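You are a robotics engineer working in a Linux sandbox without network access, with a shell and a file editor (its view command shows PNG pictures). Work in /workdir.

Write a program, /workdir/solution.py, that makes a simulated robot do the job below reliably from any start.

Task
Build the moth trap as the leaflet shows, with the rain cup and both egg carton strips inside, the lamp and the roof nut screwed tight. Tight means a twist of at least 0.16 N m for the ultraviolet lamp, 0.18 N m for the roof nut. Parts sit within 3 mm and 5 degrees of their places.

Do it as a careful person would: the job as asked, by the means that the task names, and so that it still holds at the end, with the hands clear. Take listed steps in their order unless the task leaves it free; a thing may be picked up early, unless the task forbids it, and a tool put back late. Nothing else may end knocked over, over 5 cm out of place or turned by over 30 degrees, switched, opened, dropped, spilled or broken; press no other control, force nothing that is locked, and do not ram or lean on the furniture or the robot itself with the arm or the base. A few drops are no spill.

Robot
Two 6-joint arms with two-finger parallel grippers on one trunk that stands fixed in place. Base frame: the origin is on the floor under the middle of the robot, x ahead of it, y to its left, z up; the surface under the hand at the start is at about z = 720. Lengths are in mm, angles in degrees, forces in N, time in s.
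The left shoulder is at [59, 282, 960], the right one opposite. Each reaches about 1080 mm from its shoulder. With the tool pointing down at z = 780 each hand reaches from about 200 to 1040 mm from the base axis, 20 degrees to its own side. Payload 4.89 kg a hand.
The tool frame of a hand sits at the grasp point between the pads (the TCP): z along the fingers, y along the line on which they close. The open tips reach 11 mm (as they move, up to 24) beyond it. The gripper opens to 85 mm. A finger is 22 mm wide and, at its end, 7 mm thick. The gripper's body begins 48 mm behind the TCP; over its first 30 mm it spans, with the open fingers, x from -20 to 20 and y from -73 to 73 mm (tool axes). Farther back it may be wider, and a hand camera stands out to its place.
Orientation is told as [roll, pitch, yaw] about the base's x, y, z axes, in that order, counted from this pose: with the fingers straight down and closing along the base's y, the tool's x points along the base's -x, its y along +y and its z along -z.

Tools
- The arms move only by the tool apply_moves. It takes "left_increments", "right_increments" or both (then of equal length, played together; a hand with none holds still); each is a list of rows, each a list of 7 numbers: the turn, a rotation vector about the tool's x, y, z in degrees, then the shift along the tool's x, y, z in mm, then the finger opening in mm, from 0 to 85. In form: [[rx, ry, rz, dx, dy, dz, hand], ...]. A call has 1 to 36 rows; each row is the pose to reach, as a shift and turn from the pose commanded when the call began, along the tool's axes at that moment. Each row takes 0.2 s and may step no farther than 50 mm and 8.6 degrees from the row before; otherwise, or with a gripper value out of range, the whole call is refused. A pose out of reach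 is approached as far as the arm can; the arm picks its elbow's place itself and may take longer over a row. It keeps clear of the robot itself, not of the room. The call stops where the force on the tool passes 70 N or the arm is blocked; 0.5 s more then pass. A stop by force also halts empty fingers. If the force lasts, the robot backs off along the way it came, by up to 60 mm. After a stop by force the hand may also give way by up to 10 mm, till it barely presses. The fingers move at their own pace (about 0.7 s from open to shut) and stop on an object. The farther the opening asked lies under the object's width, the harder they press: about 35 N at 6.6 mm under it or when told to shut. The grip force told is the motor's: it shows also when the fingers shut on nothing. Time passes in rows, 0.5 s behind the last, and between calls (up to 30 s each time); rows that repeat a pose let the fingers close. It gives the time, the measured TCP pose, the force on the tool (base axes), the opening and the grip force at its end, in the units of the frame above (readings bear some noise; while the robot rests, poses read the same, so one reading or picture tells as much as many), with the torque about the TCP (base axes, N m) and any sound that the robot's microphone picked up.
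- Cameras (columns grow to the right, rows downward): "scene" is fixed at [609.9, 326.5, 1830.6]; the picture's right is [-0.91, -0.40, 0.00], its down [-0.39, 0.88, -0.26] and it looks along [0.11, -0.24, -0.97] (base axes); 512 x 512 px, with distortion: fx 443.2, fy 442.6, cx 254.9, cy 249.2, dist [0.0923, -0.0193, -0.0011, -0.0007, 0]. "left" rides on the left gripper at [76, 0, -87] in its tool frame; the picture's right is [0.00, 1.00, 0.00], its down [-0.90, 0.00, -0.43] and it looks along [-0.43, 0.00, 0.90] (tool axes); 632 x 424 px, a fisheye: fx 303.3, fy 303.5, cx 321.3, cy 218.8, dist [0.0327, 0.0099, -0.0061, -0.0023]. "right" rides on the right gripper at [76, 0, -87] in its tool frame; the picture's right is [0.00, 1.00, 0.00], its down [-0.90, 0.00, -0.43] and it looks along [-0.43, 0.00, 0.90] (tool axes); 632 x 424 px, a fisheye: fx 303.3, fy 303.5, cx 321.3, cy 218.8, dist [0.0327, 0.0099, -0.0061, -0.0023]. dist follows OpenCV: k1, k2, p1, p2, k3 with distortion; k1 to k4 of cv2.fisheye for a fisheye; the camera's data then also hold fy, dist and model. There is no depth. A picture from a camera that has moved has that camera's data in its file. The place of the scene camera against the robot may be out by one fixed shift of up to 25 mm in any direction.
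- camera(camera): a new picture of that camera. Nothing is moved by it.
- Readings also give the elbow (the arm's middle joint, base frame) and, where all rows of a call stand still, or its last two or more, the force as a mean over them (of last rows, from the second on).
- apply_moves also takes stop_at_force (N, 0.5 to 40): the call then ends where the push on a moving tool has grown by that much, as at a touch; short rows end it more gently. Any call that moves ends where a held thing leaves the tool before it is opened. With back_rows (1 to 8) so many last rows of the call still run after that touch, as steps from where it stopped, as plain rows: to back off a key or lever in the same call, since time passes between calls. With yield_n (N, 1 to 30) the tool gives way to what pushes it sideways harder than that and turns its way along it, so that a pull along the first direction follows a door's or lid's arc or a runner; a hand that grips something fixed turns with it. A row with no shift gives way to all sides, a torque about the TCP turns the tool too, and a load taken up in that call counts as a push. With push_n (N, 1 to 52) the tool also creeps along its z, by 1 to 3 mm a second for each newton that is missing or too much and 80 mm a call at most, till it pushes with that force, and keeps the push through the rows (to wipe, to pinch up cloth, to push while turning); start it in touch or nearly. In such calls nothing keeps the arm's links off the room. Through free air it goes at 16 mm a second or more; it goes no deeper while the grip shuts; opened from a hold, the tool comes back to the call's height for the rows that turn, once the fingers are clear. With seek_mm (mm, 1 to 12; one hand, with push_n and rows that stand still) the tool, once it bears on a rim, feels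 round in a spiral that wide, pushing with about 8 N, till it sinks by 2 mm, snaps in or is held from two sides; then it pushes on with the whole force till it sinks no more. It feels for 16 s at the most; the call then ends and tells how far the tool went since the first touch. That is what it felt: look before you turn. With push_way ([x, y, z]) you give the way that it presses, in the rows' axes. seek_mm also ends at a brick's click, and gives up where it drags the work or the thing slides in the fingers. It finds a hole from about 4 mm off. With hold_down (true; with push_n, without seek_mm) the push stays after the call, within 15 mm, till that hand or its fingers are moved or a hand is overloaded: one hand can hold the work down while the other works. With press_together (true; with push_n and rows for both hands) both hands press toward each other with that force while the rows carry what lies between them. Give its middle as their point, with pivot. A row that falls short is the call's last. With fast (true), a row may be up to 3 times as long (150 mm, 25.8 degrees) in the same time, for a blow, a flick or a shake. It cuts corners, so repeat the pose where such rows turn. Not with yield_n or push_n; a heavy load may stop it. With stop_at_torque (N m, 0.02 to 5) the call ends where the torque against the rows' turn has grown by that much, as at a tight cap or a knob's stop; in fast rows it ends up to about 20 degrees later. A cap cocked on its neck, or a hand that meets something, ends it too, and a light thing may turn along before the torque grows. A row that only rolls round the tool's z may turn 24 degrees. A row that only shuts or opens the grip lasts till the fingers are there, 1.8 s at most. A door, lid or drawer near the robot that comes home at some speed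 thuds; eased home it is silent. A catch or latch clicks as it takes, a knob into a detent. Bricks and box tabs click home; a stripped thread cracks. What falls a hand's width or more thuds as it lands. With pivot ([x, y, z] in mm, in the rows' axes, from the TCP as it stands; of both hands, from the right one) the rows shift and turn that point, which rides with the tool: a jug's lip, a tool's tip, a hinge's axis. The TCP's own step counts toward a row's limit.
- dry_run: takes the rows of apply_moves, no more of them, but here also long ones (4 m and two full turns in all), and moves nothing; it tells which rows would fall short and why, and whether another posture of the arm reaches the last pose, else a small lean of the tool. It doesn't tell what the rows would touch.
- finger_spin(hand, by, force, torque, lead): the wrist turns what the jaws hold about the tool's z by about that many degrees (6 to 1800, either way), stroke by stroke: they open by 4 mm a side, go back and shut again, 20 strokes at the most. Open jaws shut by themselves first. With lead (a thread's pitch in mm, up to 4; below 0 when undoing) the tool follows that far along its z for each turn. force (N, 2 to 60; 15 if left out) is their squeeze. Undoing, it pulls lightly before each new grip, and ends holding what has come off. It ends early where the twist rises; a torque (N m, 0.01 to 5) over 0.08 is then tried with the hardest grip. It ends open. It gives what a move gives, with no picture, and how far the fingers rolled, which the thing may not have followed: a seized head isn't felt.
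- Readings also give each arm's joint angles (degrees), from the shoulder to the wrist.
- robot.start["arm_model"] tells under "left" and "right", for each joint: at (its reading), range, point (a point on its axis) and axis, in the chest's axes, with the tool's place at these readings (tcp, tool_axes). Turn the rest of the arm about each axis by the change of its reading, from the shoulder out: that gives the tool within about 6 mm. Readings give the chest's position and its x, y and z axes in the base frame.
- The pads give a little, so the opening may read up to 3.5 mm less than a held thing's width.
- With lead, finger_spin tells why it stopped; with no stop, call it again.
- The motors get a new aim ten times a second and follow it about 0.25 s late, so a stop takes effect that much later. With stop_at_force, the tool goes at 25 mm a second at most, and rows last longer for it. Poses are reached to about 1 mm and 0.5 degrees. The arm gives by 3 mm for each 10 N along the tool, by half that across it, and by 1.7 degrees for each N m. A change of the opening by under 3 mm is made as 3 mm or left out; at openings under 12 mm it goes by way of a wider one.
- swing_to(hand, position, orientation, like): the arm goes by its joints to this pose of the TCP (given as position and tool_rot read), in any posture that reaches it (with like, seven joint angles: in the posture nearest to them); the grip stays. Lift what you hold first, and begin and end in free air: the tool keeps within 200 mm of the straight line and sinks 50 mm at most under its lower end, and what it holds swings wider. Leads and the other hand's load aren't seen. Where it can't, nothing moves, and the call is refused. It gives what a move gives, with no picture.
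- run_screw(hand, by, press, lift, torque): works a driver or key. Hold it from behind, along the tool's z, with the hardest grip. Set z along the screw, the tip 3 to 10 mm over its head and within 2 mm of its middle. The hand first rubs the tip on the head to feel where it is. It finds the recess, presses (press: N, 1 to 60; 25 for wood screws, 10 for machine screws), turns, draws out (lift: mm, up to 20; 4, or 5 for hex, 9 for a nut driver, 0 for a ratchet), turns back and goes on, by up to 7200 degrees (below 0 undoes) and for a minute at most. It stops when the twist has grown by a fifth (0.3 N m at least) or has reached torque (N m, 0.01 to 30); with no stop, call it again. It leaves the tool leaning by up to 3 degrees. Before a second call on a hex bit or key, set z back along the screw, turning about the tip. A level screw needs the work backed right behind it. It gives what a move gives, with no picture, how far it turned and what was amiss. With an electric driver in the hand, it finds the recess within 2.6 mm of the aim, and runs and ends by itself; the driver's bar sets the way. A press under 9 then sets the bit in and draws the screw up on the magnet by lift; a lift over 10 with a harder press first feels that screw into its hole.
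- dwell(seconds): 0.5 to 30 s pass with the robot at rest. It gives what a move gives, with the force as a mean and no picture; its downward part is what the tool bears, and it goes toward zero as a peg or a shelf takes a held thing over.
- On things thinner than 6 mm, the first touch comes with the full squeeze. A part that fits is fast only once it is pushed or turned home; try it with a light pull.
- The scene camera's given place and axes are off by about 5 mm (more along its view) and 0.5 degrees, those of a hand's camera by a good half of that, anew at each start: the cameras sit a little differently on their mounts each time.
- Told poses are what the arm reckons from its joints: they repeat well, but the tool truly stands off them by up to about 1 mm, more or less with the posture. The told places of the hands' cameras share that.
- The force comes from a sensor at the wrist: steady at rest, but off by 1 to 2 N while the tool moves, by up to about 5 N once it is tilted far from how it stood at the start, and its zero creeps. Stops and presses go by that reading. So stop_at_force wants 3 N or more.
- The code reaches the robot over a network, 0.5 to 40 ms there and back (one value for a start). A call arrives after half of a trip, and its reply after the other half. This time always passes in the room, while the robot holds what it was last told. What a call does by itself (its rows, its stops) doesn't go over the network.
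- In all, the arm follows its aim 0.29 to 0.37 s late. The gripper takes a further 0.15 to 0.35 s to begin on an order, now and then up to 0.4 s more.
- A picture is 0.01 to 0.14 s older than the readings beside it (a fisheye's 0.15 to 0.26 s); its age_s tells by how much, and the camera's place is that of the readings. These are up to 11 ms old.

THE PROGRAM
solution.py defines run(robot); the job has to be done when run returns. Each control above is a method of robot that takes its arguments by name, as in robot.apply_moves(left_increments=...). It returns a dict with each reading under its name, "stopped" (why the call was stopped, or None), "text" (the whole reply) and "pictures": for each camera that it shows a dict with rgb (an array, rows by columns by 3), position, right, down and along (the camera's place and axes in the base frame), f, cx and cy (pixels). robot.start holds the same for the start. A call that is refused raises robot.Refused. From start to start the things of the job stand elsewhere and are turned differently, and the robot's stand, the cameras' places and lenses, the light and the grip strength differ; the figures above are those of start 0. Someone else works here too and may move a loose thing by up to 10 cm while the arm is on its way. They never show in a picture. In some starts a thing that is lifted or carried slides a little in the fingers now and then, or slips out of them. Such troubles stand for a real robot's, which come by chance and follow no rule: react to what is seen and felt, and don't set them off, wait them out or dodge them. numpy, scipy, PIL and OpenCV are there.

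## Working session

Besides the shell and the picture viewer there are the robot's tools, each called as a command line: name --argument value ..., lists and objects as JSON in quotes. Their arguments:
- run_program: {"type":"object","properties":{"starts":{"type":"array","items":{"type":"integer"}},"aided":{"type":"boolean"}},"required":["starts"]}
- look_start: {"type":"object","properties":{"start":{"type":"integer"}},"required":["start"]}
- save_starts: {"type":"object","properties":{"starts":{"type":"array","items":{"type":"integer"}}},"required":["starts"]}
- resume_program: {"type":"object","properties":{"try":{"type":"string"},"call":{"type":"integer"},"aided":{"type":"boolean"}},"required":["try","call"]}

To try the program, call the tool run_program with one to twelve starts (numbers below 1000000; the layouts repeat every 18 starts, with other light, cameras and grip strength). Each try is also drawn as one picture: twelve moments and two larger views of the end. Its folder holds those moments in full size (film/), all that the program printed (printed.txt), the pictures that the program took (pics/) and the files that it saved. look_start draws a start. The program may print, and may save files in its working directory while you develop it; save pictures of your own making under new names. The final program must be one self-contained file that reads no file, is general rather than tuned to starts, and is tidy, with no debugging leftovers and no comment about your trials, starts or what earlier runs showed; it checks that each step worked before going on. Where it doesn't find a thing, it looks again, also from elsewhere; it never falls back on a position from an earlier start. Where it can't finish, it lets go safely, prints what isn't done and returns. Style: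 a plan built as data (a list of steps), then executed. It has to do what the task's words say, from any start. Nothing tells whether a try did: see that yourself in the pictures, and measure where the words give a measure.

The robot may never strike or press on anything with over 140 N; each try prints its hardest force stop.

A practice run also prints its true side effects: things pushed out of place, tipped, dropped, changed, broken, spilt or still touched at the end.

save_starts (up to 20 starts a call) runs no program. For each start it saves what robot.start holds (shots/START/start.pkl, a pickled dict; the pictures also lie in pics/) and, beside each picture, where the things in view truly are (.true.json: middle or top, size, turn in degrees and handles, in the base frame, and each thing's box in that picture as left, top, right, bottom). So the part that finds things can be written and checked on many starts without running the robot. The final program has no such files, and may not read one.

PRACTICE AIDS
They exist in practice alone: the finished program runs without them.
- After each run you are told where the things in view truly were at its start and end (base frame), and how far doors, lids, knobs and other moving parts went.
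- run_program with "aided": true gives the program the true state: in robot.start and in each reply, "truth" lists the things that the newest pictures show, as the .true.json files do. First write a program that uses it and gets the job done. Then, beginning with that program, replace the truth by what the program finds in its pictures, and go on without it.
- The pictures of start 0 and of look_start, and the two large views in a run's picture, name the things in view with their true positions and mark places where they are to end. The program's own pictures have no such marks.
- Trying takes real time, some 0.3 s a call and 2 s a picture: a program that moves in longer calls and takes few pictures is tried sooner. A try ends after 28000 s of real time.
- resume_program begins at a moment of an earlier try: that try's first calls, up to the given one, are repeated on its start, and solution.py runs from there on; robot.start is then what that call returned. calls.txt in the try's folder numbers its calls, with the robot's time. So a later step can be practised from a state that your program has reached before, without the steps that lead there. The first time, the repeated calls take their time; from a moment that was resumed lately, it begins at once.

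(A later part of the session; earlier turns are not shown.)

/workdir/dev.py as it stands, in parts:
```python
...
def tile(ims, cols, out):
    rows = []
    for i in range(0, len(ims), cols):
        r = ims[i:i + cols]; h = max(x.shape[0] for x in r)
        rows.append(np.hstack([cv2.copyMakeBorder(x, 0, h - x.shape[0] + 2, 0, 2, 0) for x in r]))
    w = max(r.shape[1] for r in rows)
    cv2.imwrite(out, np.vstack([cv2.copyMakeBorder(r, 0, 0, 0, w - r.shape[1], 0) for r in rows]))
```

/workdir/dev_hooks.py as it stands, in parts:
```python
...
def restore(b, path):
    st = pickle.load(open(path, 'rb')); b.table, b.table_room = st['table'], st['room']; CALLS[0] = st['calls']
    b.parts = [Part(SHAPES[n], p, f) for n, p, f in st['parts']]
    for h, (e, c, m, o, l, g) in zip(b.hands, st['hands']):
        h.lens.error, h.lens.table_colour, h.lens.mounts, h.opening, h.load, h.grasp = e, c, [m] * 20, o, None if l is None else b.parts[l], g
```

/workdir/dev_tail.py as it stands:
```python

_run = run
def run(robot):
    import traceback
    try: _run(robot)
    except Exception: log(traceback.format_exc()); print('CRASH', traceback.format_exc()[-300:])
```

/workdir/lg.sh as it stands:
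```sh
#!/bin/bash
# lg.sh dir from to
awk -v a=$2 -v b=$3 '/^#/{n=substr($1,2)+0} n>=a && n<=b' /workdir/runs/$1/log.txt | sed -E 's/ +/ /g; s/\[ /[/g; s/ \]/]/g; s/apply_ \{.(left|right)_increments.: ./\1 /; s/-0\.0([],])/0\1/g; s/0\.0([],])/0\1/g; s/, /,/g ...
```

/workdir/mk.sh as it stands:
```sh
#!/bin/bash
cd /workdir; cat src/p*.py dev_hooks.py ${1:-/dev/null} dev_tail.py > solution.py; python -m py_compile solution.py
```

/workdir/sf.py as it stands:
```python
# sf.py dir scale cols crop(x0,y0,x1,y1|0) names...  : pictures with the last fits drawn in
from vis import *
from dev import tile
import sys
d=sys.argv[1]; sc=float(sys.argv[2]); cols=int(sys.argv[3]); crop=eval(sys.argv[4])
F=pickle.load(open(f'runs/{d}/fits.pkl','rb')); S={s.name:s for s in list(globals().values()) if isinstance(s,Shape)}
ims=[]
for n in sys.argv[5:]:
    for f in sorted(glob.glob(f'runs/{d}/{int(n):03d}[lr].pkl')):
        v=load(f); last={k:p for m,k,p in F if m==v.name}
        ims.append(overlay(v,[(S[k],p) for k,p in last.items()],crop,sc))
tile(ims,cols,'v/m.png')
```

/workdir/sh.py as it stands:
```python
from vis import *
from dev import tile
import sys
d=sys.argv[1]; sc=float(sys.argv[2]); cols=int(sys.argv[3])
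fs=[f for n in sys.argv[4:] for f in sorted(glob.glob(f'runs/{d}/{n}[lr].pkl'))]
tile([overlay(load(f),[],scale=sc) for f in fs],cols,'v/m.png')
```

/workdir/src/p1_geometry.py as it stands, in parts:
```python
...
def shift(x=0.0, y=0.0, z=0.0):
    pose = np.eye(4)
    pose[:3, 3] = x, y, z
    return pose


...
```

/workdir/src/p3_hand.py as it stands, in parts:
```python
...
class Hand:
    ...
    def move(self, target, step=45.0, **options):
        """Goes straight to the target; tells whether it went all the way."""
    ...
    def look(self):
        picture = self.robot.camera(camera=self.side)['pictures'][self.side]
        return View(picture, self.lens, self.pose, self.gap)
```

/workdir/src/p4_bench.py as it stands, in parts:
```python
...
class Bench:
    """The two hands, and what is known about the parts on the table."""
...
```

```bash
cd /workdir && ./lg.sh 011_start3 57 80 200 | grep -v '^ *File\|^ *[~^]' | sed -E 's/ [0-9]+r \[[^]]*\].//; s/ T\[[^]]*\]//' | awk '!/^ fit/||(++n[c]<3||/tub/){print} /^#/{c++}' | head -60;  echo; ./lg.sh 011_start7 66 160 200 | sed -E 's/ [0-9]+r \[[^]]*\].//; s/ T\[[^]]*\]//' | grep -E 'left \[|stop|seek|fit tub|====|^#1[45]' | head -70
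```

```text
#57 t113 right} -> p[793.1 33.5 783.4] rot[0.1 -1.7 20.7] F[0.1 -0.1 -0.1] gap35.5 gf18.1 
#58 look 058r
 fit rain cup s0.80/47 at [792.36 33.78 746.57] yaw 35.80 d[-0.19 0.03 0.04 0. 0.01 0.]
 fit rain cup s0.81/47 at [792.84 33.93 746.14] yaw 35.80 d[-0.58 0. 0.47 0. -0.26 -0.]
 fit tub s0.88/66 at [791.31 34.21 719.22] yaw 66.13 d[0.04 0.49 0.02 0.02 0.01 -0.05]
#59 t114 right} -> p[792.4 34.6 781.1] rot[0.4 -1.1 21.2] F[0. -0.1 0.] gap35.5 gf18.1 
#60 t115 right} -> p[793.1 33.7 778.] rot[0.4 -1.1 21.2] F[0.3 0.1 0.1] gap35.5 gf18.4 
===== over seat state 60
#61 t120 right,'stop_at_force': 10} -> p[792.7 34.1 761.8] rot[0.4 -1.5 20.7] F[-0.4 -0.7 7.5] gap35.5 gf17.8 
 left [0.4 -0.05 1.75 -0.01 -0.17 -0.32]
#62 look 062r
#63 t122 right} -> p[792.5 34.1 761.8] rot[0.5 -1.5 20.7] F[0.4 0.3 0.1] gap54.1 gf0.1 
#64 t124 right} -> p[791.3 34. 799.6] rot[0.5 -1.5 20.7] F[0.2 0.2 -0.4] gap54.1 gf0.0 
#65 look 065r
 fit rain cup s0.90/73 at [791.04 34.36 724.86] yaw 36.12 d[-0.13 0.28 1.66 0.54 0.87 0.]
===== placed rain cup state 65
#66 t126 right} -> p[790.9 34.1 1020.] rot[0.5 -1.5 20.7] F[0.3 0.4 -0.1] gap54.1 gf0.0 
#67 t129 right} -> p[481.8 -500.6 1020.6] rot[0.1 -0.3 0.4] F[0.1 0.3 -0.1] gap54.1 gf0.1 
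#68 t133 left} -> p[729.6 -116.1 1017.2] rot[0.3 0.1 5.] F[0.1 0.2 -0.3] gap85.1 gf0.0 
#69 t134 left} -> p[737.8 -119.6 880.] rot[-0.2 -0.1 5.] F[0.4 0. 0.] gap85.1 gf0.0 
#70 look 070l
 fit egg carton strip s0.74/68 at [740.34 -120.09 719.2] yaw 95.07 d[-0.55 -3.53 0. -0. -0. 0.1]
 fit egg carton strip s0.73/67 at [740.33 -120.09 719.2] yaw 95.06 d[0.76 -2.4 0. -0. -0. -0.94]
#71 t137 left} -> p[739.8 -120.3 802.] rot[-0.1 0. 5.] F[0. 0.2 0.5] gap49.9 gf0.1 
#72 look 072l
 fit egg carton strip s0.72/49 at [741.05 -120.12 719.2] yaw 95.33 d[-0.09 -0.71 -0. -0. -0. 0.25]
 fit egg carton strip s0.72/49 at [741.05 -120.12 719.2] yaw 95.33 d[1.01 -2.08 -0. -0. -0. -0.67]
#73 t139 left} -> p[738.4 -120.2 802.2] rot[-0.1 0. 5.] F[0.4 0.6 0.4] gap25.9 gf0.0 
#74 t142 left,'stop_at_force': 6} -> p[738.7 -120.5 770.6] rot[-0.1 0. 4.5] F[0.3 -0.7 0.6] gap25.9 gf0.1 
#75 t143 left} -> p[738.3 -120.3 769.7] rot[0.2 0.3 4.5] F[-0.2 -0.3 0.3] gap24.0 gf23.3 
#76 t145 left,'stop_at_force': 40} -> p[738.5 -120.5 800.] rot[0.2 0.3 4.5] F[-0.1 0.3 -0.8] gap24.0 gf23.5 
#77 look 077l
 fit egg carton strip s0.69/35 at [738.72 -120.36 749.52] yaw 94.87 d[-0.36 0.17 -0.02 -0.01 -0.08 -0.07]
 fit egg carton strip s0.81/42 at [738.31 -120.58 751.66] yaw 94.88 d[2.26 -0.02 -2.08 -0. -3.7 -0.09]
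#78 t146 left} -> p[737.8 -120.3 861.5] rot[0.1 0.1 4.5] F[0.1 -0.1 -0.7] gap24.0 gf24.8 
#79 t148 left} -> p[747.5 53.4 861.5] rot[0.4 3.8 -24.2] F[-0.4 -0.6 -0.1] gap24.0 gf23.9 
#80 look 080l
 fit egg carton strip s0.87/45 at [744.62 54.97 813.31] yaw 66.18 d[0.06 0.2 -0.03 -0.01 0.11 -0.01]
 fit egg carton strip s0.83/43 at [744.52 54.99 813.42] yaw 66.18 d[0.01 0.17 -0.13 -0.02 0.36 -0.01]
 fit tub s0.53/64 at [792.59 34.4 719.12] yaw 66.00 d[0.7 -1.09 -0.09 -0.01 0. -0.12]
Traceback (most recent call last):
<run_path>.Trouble: the tub is not where it was


===== placed rain cup state 66
#73 t145 right,'stop_at_force': 6} -> p[697.3 -81.4 771.1] rot[0.4 0. 21.6] F[0.1 0.5 1.2] gap26.0 gf0.1 
#75 t149 right,'stop_at_force': 40} -> p[696.8 -81.5 800.1] rot[0.4 0. 21.6] F[-0.1 0.5 -1.5] gap23.6 gf27.9 
 fit tub s0.96/110 at [742.97 107.98 719.99] yaw -0.48 d[-0.12 -1.18 0.07 -0.01 -0. 0.03]
 fit tub s0.56/53 at [742.94 107.26 719.87] yaw -0.48 d[-0.02 -0.72 -0.04 0.01 -0. -0.]
===== over seat state 84
#85 t163 right,'stop_at_force': 10} -> p[742.9 153.4 775.5] rot[0.4 3.2 -90.4] F[-0.8 0.3 1.1] gap23.6 gf27.7 stopped in row 14 (right hand): th
 left [0.06 0.2 3.22 -0.2 -0.07 0.11]
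#86 t180 right,'push_n': 10,'seek_mm': 4} -> p[742.5 154.5 775.6] rot[0.6 3. -90.9] F[0.8 -0.1 7.5] gap23.6 gf27.5 the right tool went since the first touch: [-0
 left [-0.15 1.13 3.31 -0.4 -0.27 -0.4]
===== placed egg carton strip state 90
#97 t197 right,'stop_at_force': 6} -> p[936.7 -345.6 771.1] rot[0. 0. 2.4] F[0. 0.2 1.4] gap26.0 gf0.0 
#99 t200 right,'stop_at_force': 40} -> p[936.8 -345.6 800.6] rot[0. 0. 2.4] F[0. 1. -0.9] gap23.2 gf27.6 
 fit tub s0.68/54 at [741.99 106.51 719.96] yaw -0.16 d[-0.95 -0.76 0.05 -0.01 0. 0.32]
 fit tub s0.83/57 at [742.64 106.01 719.98] yaw -0.65 d[0.66 -0.5 0.07 -0.02 0. -0.49]
===== over seat state 108
#109 t214 right,'stop_at_force': 10} -> p[742.4 76.6 779.7] rot[-0.1 25.2 88.9] F[1.4 0.6 1.1] gap21.6 gf23.1 stopped in row 10 (right hand): th
 left [-0.26 -0.02 6.26 -0.05 0. -0.15]
#110 t223 right,'push_n': 10,'seek_mm': 4} -> p[736.9 67.9 779.9] rot[0.1 25.8 89.4] F[4.6 -1.8 9.9] gap21.6 gf22.6 the right tool went since the first touch: [-5
 left [5.15 9.26 6.68 0.55 -0.18 0.27]
===== placed egg carton strip state 114
#130 t252 left,'stop_at_force': 6} -> p[965.5 479.1 790.5] rot[0.1 -8.2 -16.7] F[0.7 -0.1 1.] gap52.4 gf0.0 
#132 t256 left,'stop_at_force': 40} -> p[965.5 479.2 820.4] rot[-0.3 -7.8 -16.7] F[0.5 -0.1 -2.7] gap32.0 gf27.0 
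 fit tub s0.56/84 at [738.38 104.1 719.92] yaw -0.69 d[-4.24 -1.96 0. -0. 0. -0.04]
#140 look 140l
 fit tub s0.50/70 at [738.83 107.09 719.92] yaw -0.81 d[0.41 2.99 0. 0. -0.02 -0.12]
#141 t266 left} -> p[735. 104.3 867.4] rot[-0.2 -8. -0.6] F[0.5 -0.6 -1.5] gap32.0 gf27.9 
#142 t268 left} -> p[736.4 103.7 865.7] rot[-0.2 -8. -0.6] F[0.5 0. -1.1] gap32.0 gf27.4 
===== over seat state 142
#143 t275 left,'stop_at_force': 10} -> p[735.5 104.1 838.] rot[-0.3 -7.9 -0.3] F[-1.3 0.1 8.4] gap32.0 gf27.4 
 left [0.09 0.04 1.88 -0.14 0.03 0.24]
#144 look 144l
#145 t277 left} -> p[735.5 104.1 838.] rot[-0.3 -7.8 -0.3] F[0.5 0. 1.] gap52.4 gf0.0 
#146 t279 left} -> p[735.2 104.1 875.2] rot[-0.5 -7.4 -0.3] F[0.7 -0.7 0.8] gap52.4 gf0.1 
#147 look 147l
===== placed funnel lid state 147
#148 t280 left} -> p[735.5 103.8 942.5] rot[-0.5 -7.4 -0.2] F[0.6 -0.3 0.2] gap85.2 gf0.1 
#149 t282 left} -> p[745.6 278.3 942.9] rot[0.1 0.1 0.1] F[1.6 -0.3 1.] gap85.2 gf0.1 
#150 look 150l
#151 t283 left} -> p[746.1 278.5 864.4] rot[0.1 0.1 -0.3] F[0.2 -0.1 1.4] gap50.4 gf0.0 
#152 look 152l
#153 t284 left} -> p[746.4 277.5 864.2] rot[-0.3 -0.2 -0.4] F[-0.1 0.1 0.8] gap46.4 gf0.0 
#154 t288 left,'stop_at_force': 6} -> p[746.3 278.3 832.7] rot[0.1 0.1 -0.4] F[1.2 0.1 1.4] gap46.4 gf0.0 
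#155 t290 left} -> p[746.3 278.3 832.7] rot[0.2 0.1 -0.4] F[1. 0.2 1.6] gap27.6 gf16.1 
#156 t292 left,'stop_at_force': 40} -> p[746.1 278.1 862.7] rot[0.1 0.1 -0.4] F[0.1 -0.2 1.4] gap21.2 gf0.0 stopped in row 7 (left hand): the held thing le
 hand.go(shift(z=height) @ hand.pose,5,stop_at_force=40)
 raise Trouble(f'the {self.side} arm was stopped: {self.stopped}')
<run_path>.Trouble: the left arm was stopped: stopped in row 7 (left hand): the held thing left the tool; the commanded pose is now the measured one
```

```bash
cd /workdir && python sf.py 011_start3 1.0 3 0 70 77 80; cp v/m.png v/a.png; python sf.py 011_start7 1.0 3 0 80 82 87 90 104 111; python -c "
import cv2,numpy as np; cv2.imwrite('/workdir/v/m.png',np.vstack([cv2.imread('/workdir/v/a.png'),cv2.imread('/workdir/v/m.png')]))"; ls runs/011_start7/*[lr].pkl | tail -32 | xargs -n1 basename | tr '\n' ' '
```

```text
048r.pkl 053r.pkl 056r.pkl 059r.pkl 063r.pkl 066r.pkl 069r.pkl 071r.pkl 076r.pkl 079r.pkl 082r.pkl 087r.pkl 090r.pkl 093r.pkl 095r.pkl 100r.pkl 103r.pkl 106r.pkl 111r.pkl 114r.pkl 119l.pkl 121l.pkl 124l.pkl 126l.pkl 128l.pkl 133l.pkl 137l.pkl 140l.pkl 144l.pkl 147l.pkl 150l.pkl 152l.pkl 
```

View /workdir/v/m.png

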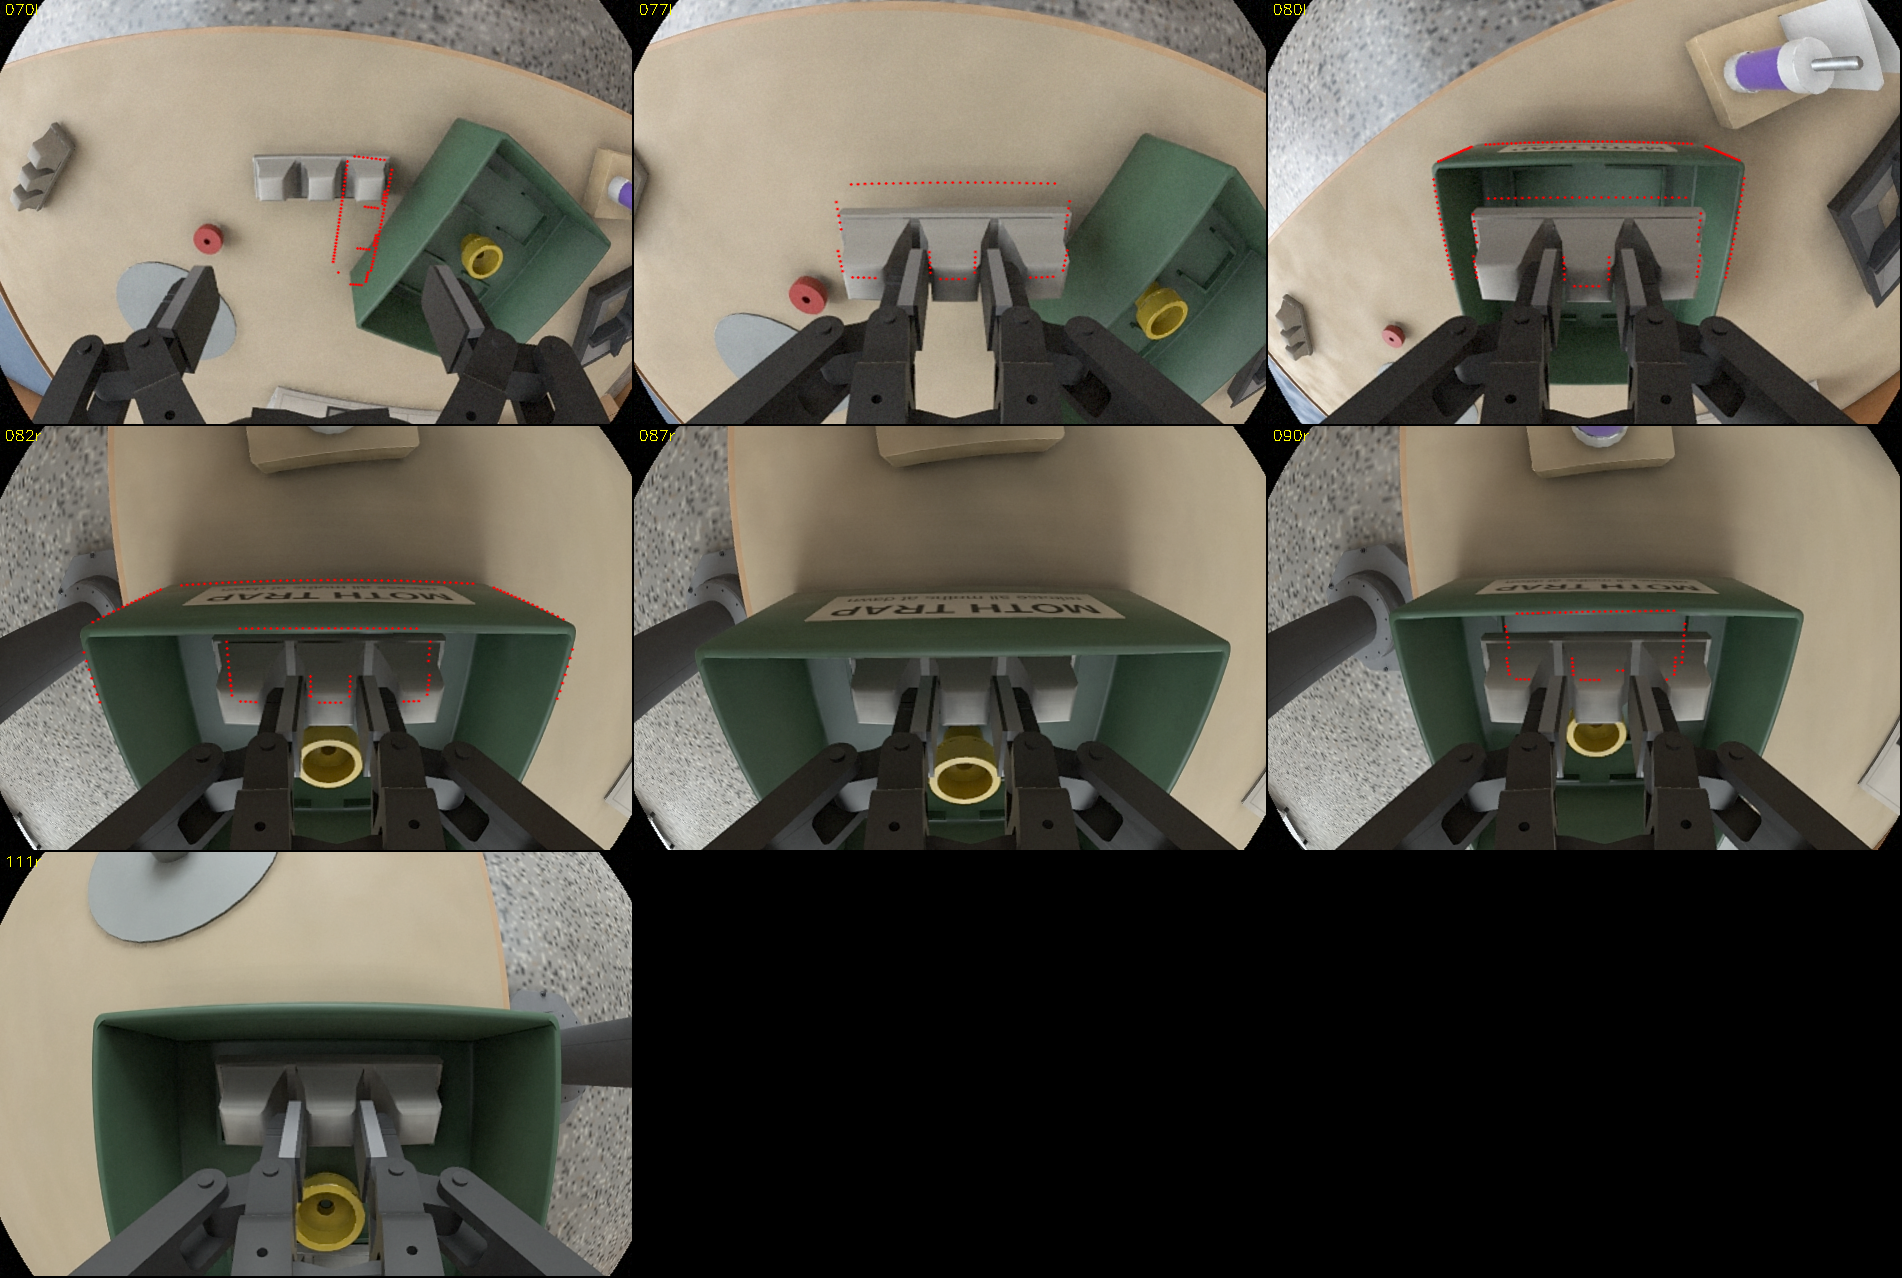

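```bash
cd /workdir && cat > x2.py <<'E'

def run(robot):
    b = Bench(robot); restore(b, '/workdir/runs/011_start7/state_147.pkl'); CALLS[0] = 155
    h = b.hands[0]; h.opening = 22; p0 = h.pose
    h.look()
    for k in range(1, 11):
        h.move(shift(z=3 * k) @ p0, 3)
    h.look()
E
./mk.sh x2.py;  ./lg.sh 011_start7 96 111 200 | sed -E 's/ [0-9]+r \[[^]]*\].//; s/ T\[[^]]*\]//' | grep -v 'fit tub'
```

```text
#96 t194 right} -> p[937.5 -345.7 802.7] rot[0. 0. 1.9] F[-0.1 0.1 -0.7] gap26.4 gf0.0 
#97 t197 right,'stop_at_force': 6} -> p[936.7 -345.6 771.1] rot[0. 0. 2.4] F[0. 0.2 1.4] gap26.0 gf0.0 
#98 t198 right} -> p[936.6 -345.6 771.1] rot[0. 0.1 2.4] F[0. -0.2 -0.1] gap23.2 gf27.3 
#99 t200 right,'stop_at_force': 40} -> p[936.8 -345.6 800.6] rot[0. 0. 2.4] F[0. 1. -0.9] gap23.2 gf27.6 
#100 look 100r
 fit egg carton strip s0.86/43 at [937.65 -345.92 749.4] yaw 92.40 d[-0.28 -0.19 0.02 0.05 -0.15 -0.34]
 fit egg carton strip s0.88/44 at [937.5 -346.03 750.5] yaw 92.45 d[1.12 -0.31 -1.04 0.05 -2.17 -0.38]
 fit egg carton strip s0.88/44 at [937.52 -346.01 750.43] yaw 92.45 d[1.24 -0.28 -5.96 0.05 -2.09 -0.38]
 fit egg carton strip s0.71/47 at [942.06 -345.38 751.02] yaw 92.37 d[12.05 0.09 -8.13 -0. -21.83 -0.31]
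 fit egg carton strip s0.32/21 at [924.63 -346.22 749.67] yaw 92.06 d[8.09 0.03 -15.09 0. 5.2 0.]
#101 t202 right} -> p[936.7 -345.5 862.6] rot[0. 0. 2.4] F[-0.2 0.3 -1.3] gap23.2 gf26.5 
#102 t206 right} -> p[742.8 71. 861.4] rot[0. 21.8 89.4] F[0.7 0.2 0.6] gap22.0 gf23.0 
#103 look 103r
 fit egg carton strip s0.64/41 at [742.46 59.28 812.67] yaw 179.51 d[-1.86 0.3 -0. 0.01 0.04 -0.14]
 fit egg carton strip s0.62/39 at [742.57 59.33 811.83] yaw 179.52 d[-1.05 0.19 0.97 0.02 -1.97 -0.15]
 fit egg carton strip s0.65/45 at [742.69 59.57 811.36] yaw 179.56 d[2. 0.04 -2.93 -0. -4.12 -0.21]
 fit egg carton strip s0.52/46 at [742.53 60.13 812.04] yaw 179.56 d[6.74 0.2 -7.35 -0.01 -7.98 -0.22]
 fit egg carton strip s0.61/53 at [742.36 52.94 812.09] yaw 179.54 d[7.25 0.31 -11.48 -0. 2.56 -0.18]
#104 t207 right} -> p[742.4 72.6 863.9] rot[0. 19.8 89.9] F[0.4 0.1 -0.5] gap22.0 gf23.0 
#105 t209 right} -> p[741.6 72.9 788.1] rot[-0.1 19.1 89.5] F[0.8 0.9 -0.5] gap22.0 gf22.7 
#106 look 106r
 fit egg carton strip s0.59/51 at [740.98 57.27 737.94] yaw 179.79 d[-0.18 0.37 -0.04 -0. -0.01 -0.1]
 fit egg carton strip s0.59/51 at [740.97 57.25 738.55] yaw 179.80 d[0.19 0.38 -0.6 -0. -0.26 -0.1]
 fit egg carton strip s0.66/57 at [741.57 57.77 736.64] yaw 179.77 d[4.78 -0.22 -3.16 -0. -5.9 -0.07]
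 fit egg carton strip s0.66/57 at [741.55 57.76 736.46] yaw 179.77 d[6.78 -0.21 -7.54 0. -5.82 -0.06]
 fit egg carton strip s0.54/50 at [741.38 58.75 709.29] yaw 179.82 d[-9.18 0. 12.09 0.01 3.51 -0.13]
#107 t210 right} -> p[742.4 76.7 784.3] rot[-0.1 25.2 89.3] F[1.6 0.6 0.4] gap22.0 gf22.9 
#108 t211 right} -> p[742.3 76.7 782.5] rot[-0.1 25.2 88.8] F[1. 0.8 -0.2] gap22.0 gf23.7 
===== over seat state 108
#109 t214 right,'stop_at_force': 10} -> p[742.4 76.6 779.7] rot[-0.1 25.2 88.9] F[1.4 0.6 1.1] gap21.6 gf23.1 stopped in row 10 (right hand): th
 left [-0.26 -0.02 6.26 -0.05 0. -0.15]
#110 t223 right,'push_n': 10,'seek_mm': 4} -> p[736.9 67.9 779.9] rot[0.1 25.8 89.4] F[4.6 -1.8 9.9] gap21.6 gf22.6 the right tool went since the first touch: [-5
 left [5.15 9.26 6.68 0.55 -0.18 0.27]
#111 look 111r
```

resume_program --try "011_start7" --call 155

```text
start 7: the program ran to its end; ended at 302 s after 12 calls; force stops 0; side effects: none; picture: runs/012_start7/film.png
truly, at the start (base frame, mm): moth trap tub middle [901.0, 98.0, 757.0], turned -151.0 degrees; egg carton strip middle [935.0, -345.0, 740.0], turned -88.0 degrees; egg carton strip middle [696.0, -82.0, 740.0], turned 109.0 degrees; rain cup middle [732.0, -357.0, 737.0], turned 0.0 degrees; funnel lid middle [944.0, 412.0, 748.0], turned 73.0 degrees; vane middle [726.0, 455.0, 774.0], turned -84.0 degrees; vane middle [730.0, 413.0, 774.0], turned -84.0 degrees; vane middle [735.0, 371.0, 774.0], turned -84.0 degrees; vane middle [740.0, 330.0, 774.0], turned -84.0 degrees; rain roof middle [845.0, -129.0, 730.0], turned -89.0 degrees; ultraviolet lamp middle [746.0, 278.0, 793.0], turned -84.0 degrees; roof nut middle [837.0, -263.0, 728.0], turned 13.0 degrees; vane rack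 middle [736.0, 365.0, 732.0], turned -84.0 degrees
truly, at the end (base frame, mm): moth trap tub middle [739.0, 104.0, 757.0], turned 179.0 degrees; egg carton strip middle [737.0, 49.0, 748.0], turned 0.0 degrees; egg carton strip middle [732.0, 154.0, 748.0], turned -1.0 degrees; rain cup middle [739.0, 105.0, 741.0], turned 30.0 degrees; funnel lid middle [739.0, 104.0, 796.0], turned 89.0 degrees; vane middle [726.0, 455.0, 774.0], turned -84.0 degrees; vane middle [730.0, 413.0, 774.0], turned -84.0 degrees; vane middle [735.0, 371.0, 774.0], turned -84.0 degrees; vane middle [740.0, 330.0, 774.0], turned -84.0 degrees; rain roof middle [845.0, -129.0, 730.0], turned -89.0 degrees; ultraviolet lamp middle [746.0, 278.0, 793.0], turned -79.0 degrees; roof nut middle [837.0, -263.0, 728.0], turned 13.0 degrees; vane rack middle [736.0, 365.0, 732.0], turned -84.0 degrees
```

```bash
cd /workdir && ./lg.sh 012_start7 0 200 200 | sed -E 's/ [0-9]+r \[[^]]*\].//; s/ T\[[^]]*\]//'; python sf.py 011_start7 1.5 4 '(170,120,470,380)' 100 103 106 111;  cp v/m.png v/a.png; python sh.py 012_start7 1.4 2 '*'; python -c "
from dev import *; tile([cv2.imread('/workdir/v/a.png'),cv2.imread('/workdir/v/m.png')],1,'v/m.png')"
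```

```text
#156 look 156l
#157 t291 left} -> p[746.3 278.1 835.6] rot[0.1 0.1 -0.4] F[0.1 0.2 0.] gap27.6 gf16.4 
#158 t292 left} -> p[745.9 278.8 838.2] rot[0.1 0.1 -0.4] F[0.5 0.3 0.2] gap27.6 gf15.7 
#159 t294 left} -> p[746.5 278. 841.8] rot[0.1 0.1 -0.4] F[0.9 -0.1 -0.1] gap27.6 gf16.0 
#160 t295 left} -> p[745.8 278.8 844.6] rot[0.1 0.1 -0.4] F[0.5 0.2 -0.3] gap27.6 gf16.0 
#161 t296 left} -> p[746.6 277.8 848.3] rot[0.6 0. -0.4] F[0.9 0.3 1.1] gap21.2 gf0.1 stopped in row 3 (left hand): the held thing left the tool; the
#162 t297 left} -> p[746.4 278.2 850.9] rot[0. 0.1 -0.4] F[0.6 -0.1 0.2] gap21.2 gf0.0 
#163 t298 left} -> p[746.3 278.4 852.8] rot[0.1 0.1 -0.4] F[0.5 0.3 0.9] gap21.2 gf0.0 
#164 t300 left} -> p[745.6 278.2 857.3] rot[0.1 0.1 -0.4] F[0.8 0.4 0.5] gap21.2 gf0.0 
#165 t301 left} -> p[746.9 277.9 859.4] rot[0.6 0.3 -0.4] F[0.9 -0.5 0.6] gap21.2 gf0.0 
#166 t302 left} -> p[745.3 278.5 862.4] rot[0.1 0.1 -0.4] F[1. 0. 0.3] gap21.2 gf0.1 
#167 look 167l
```

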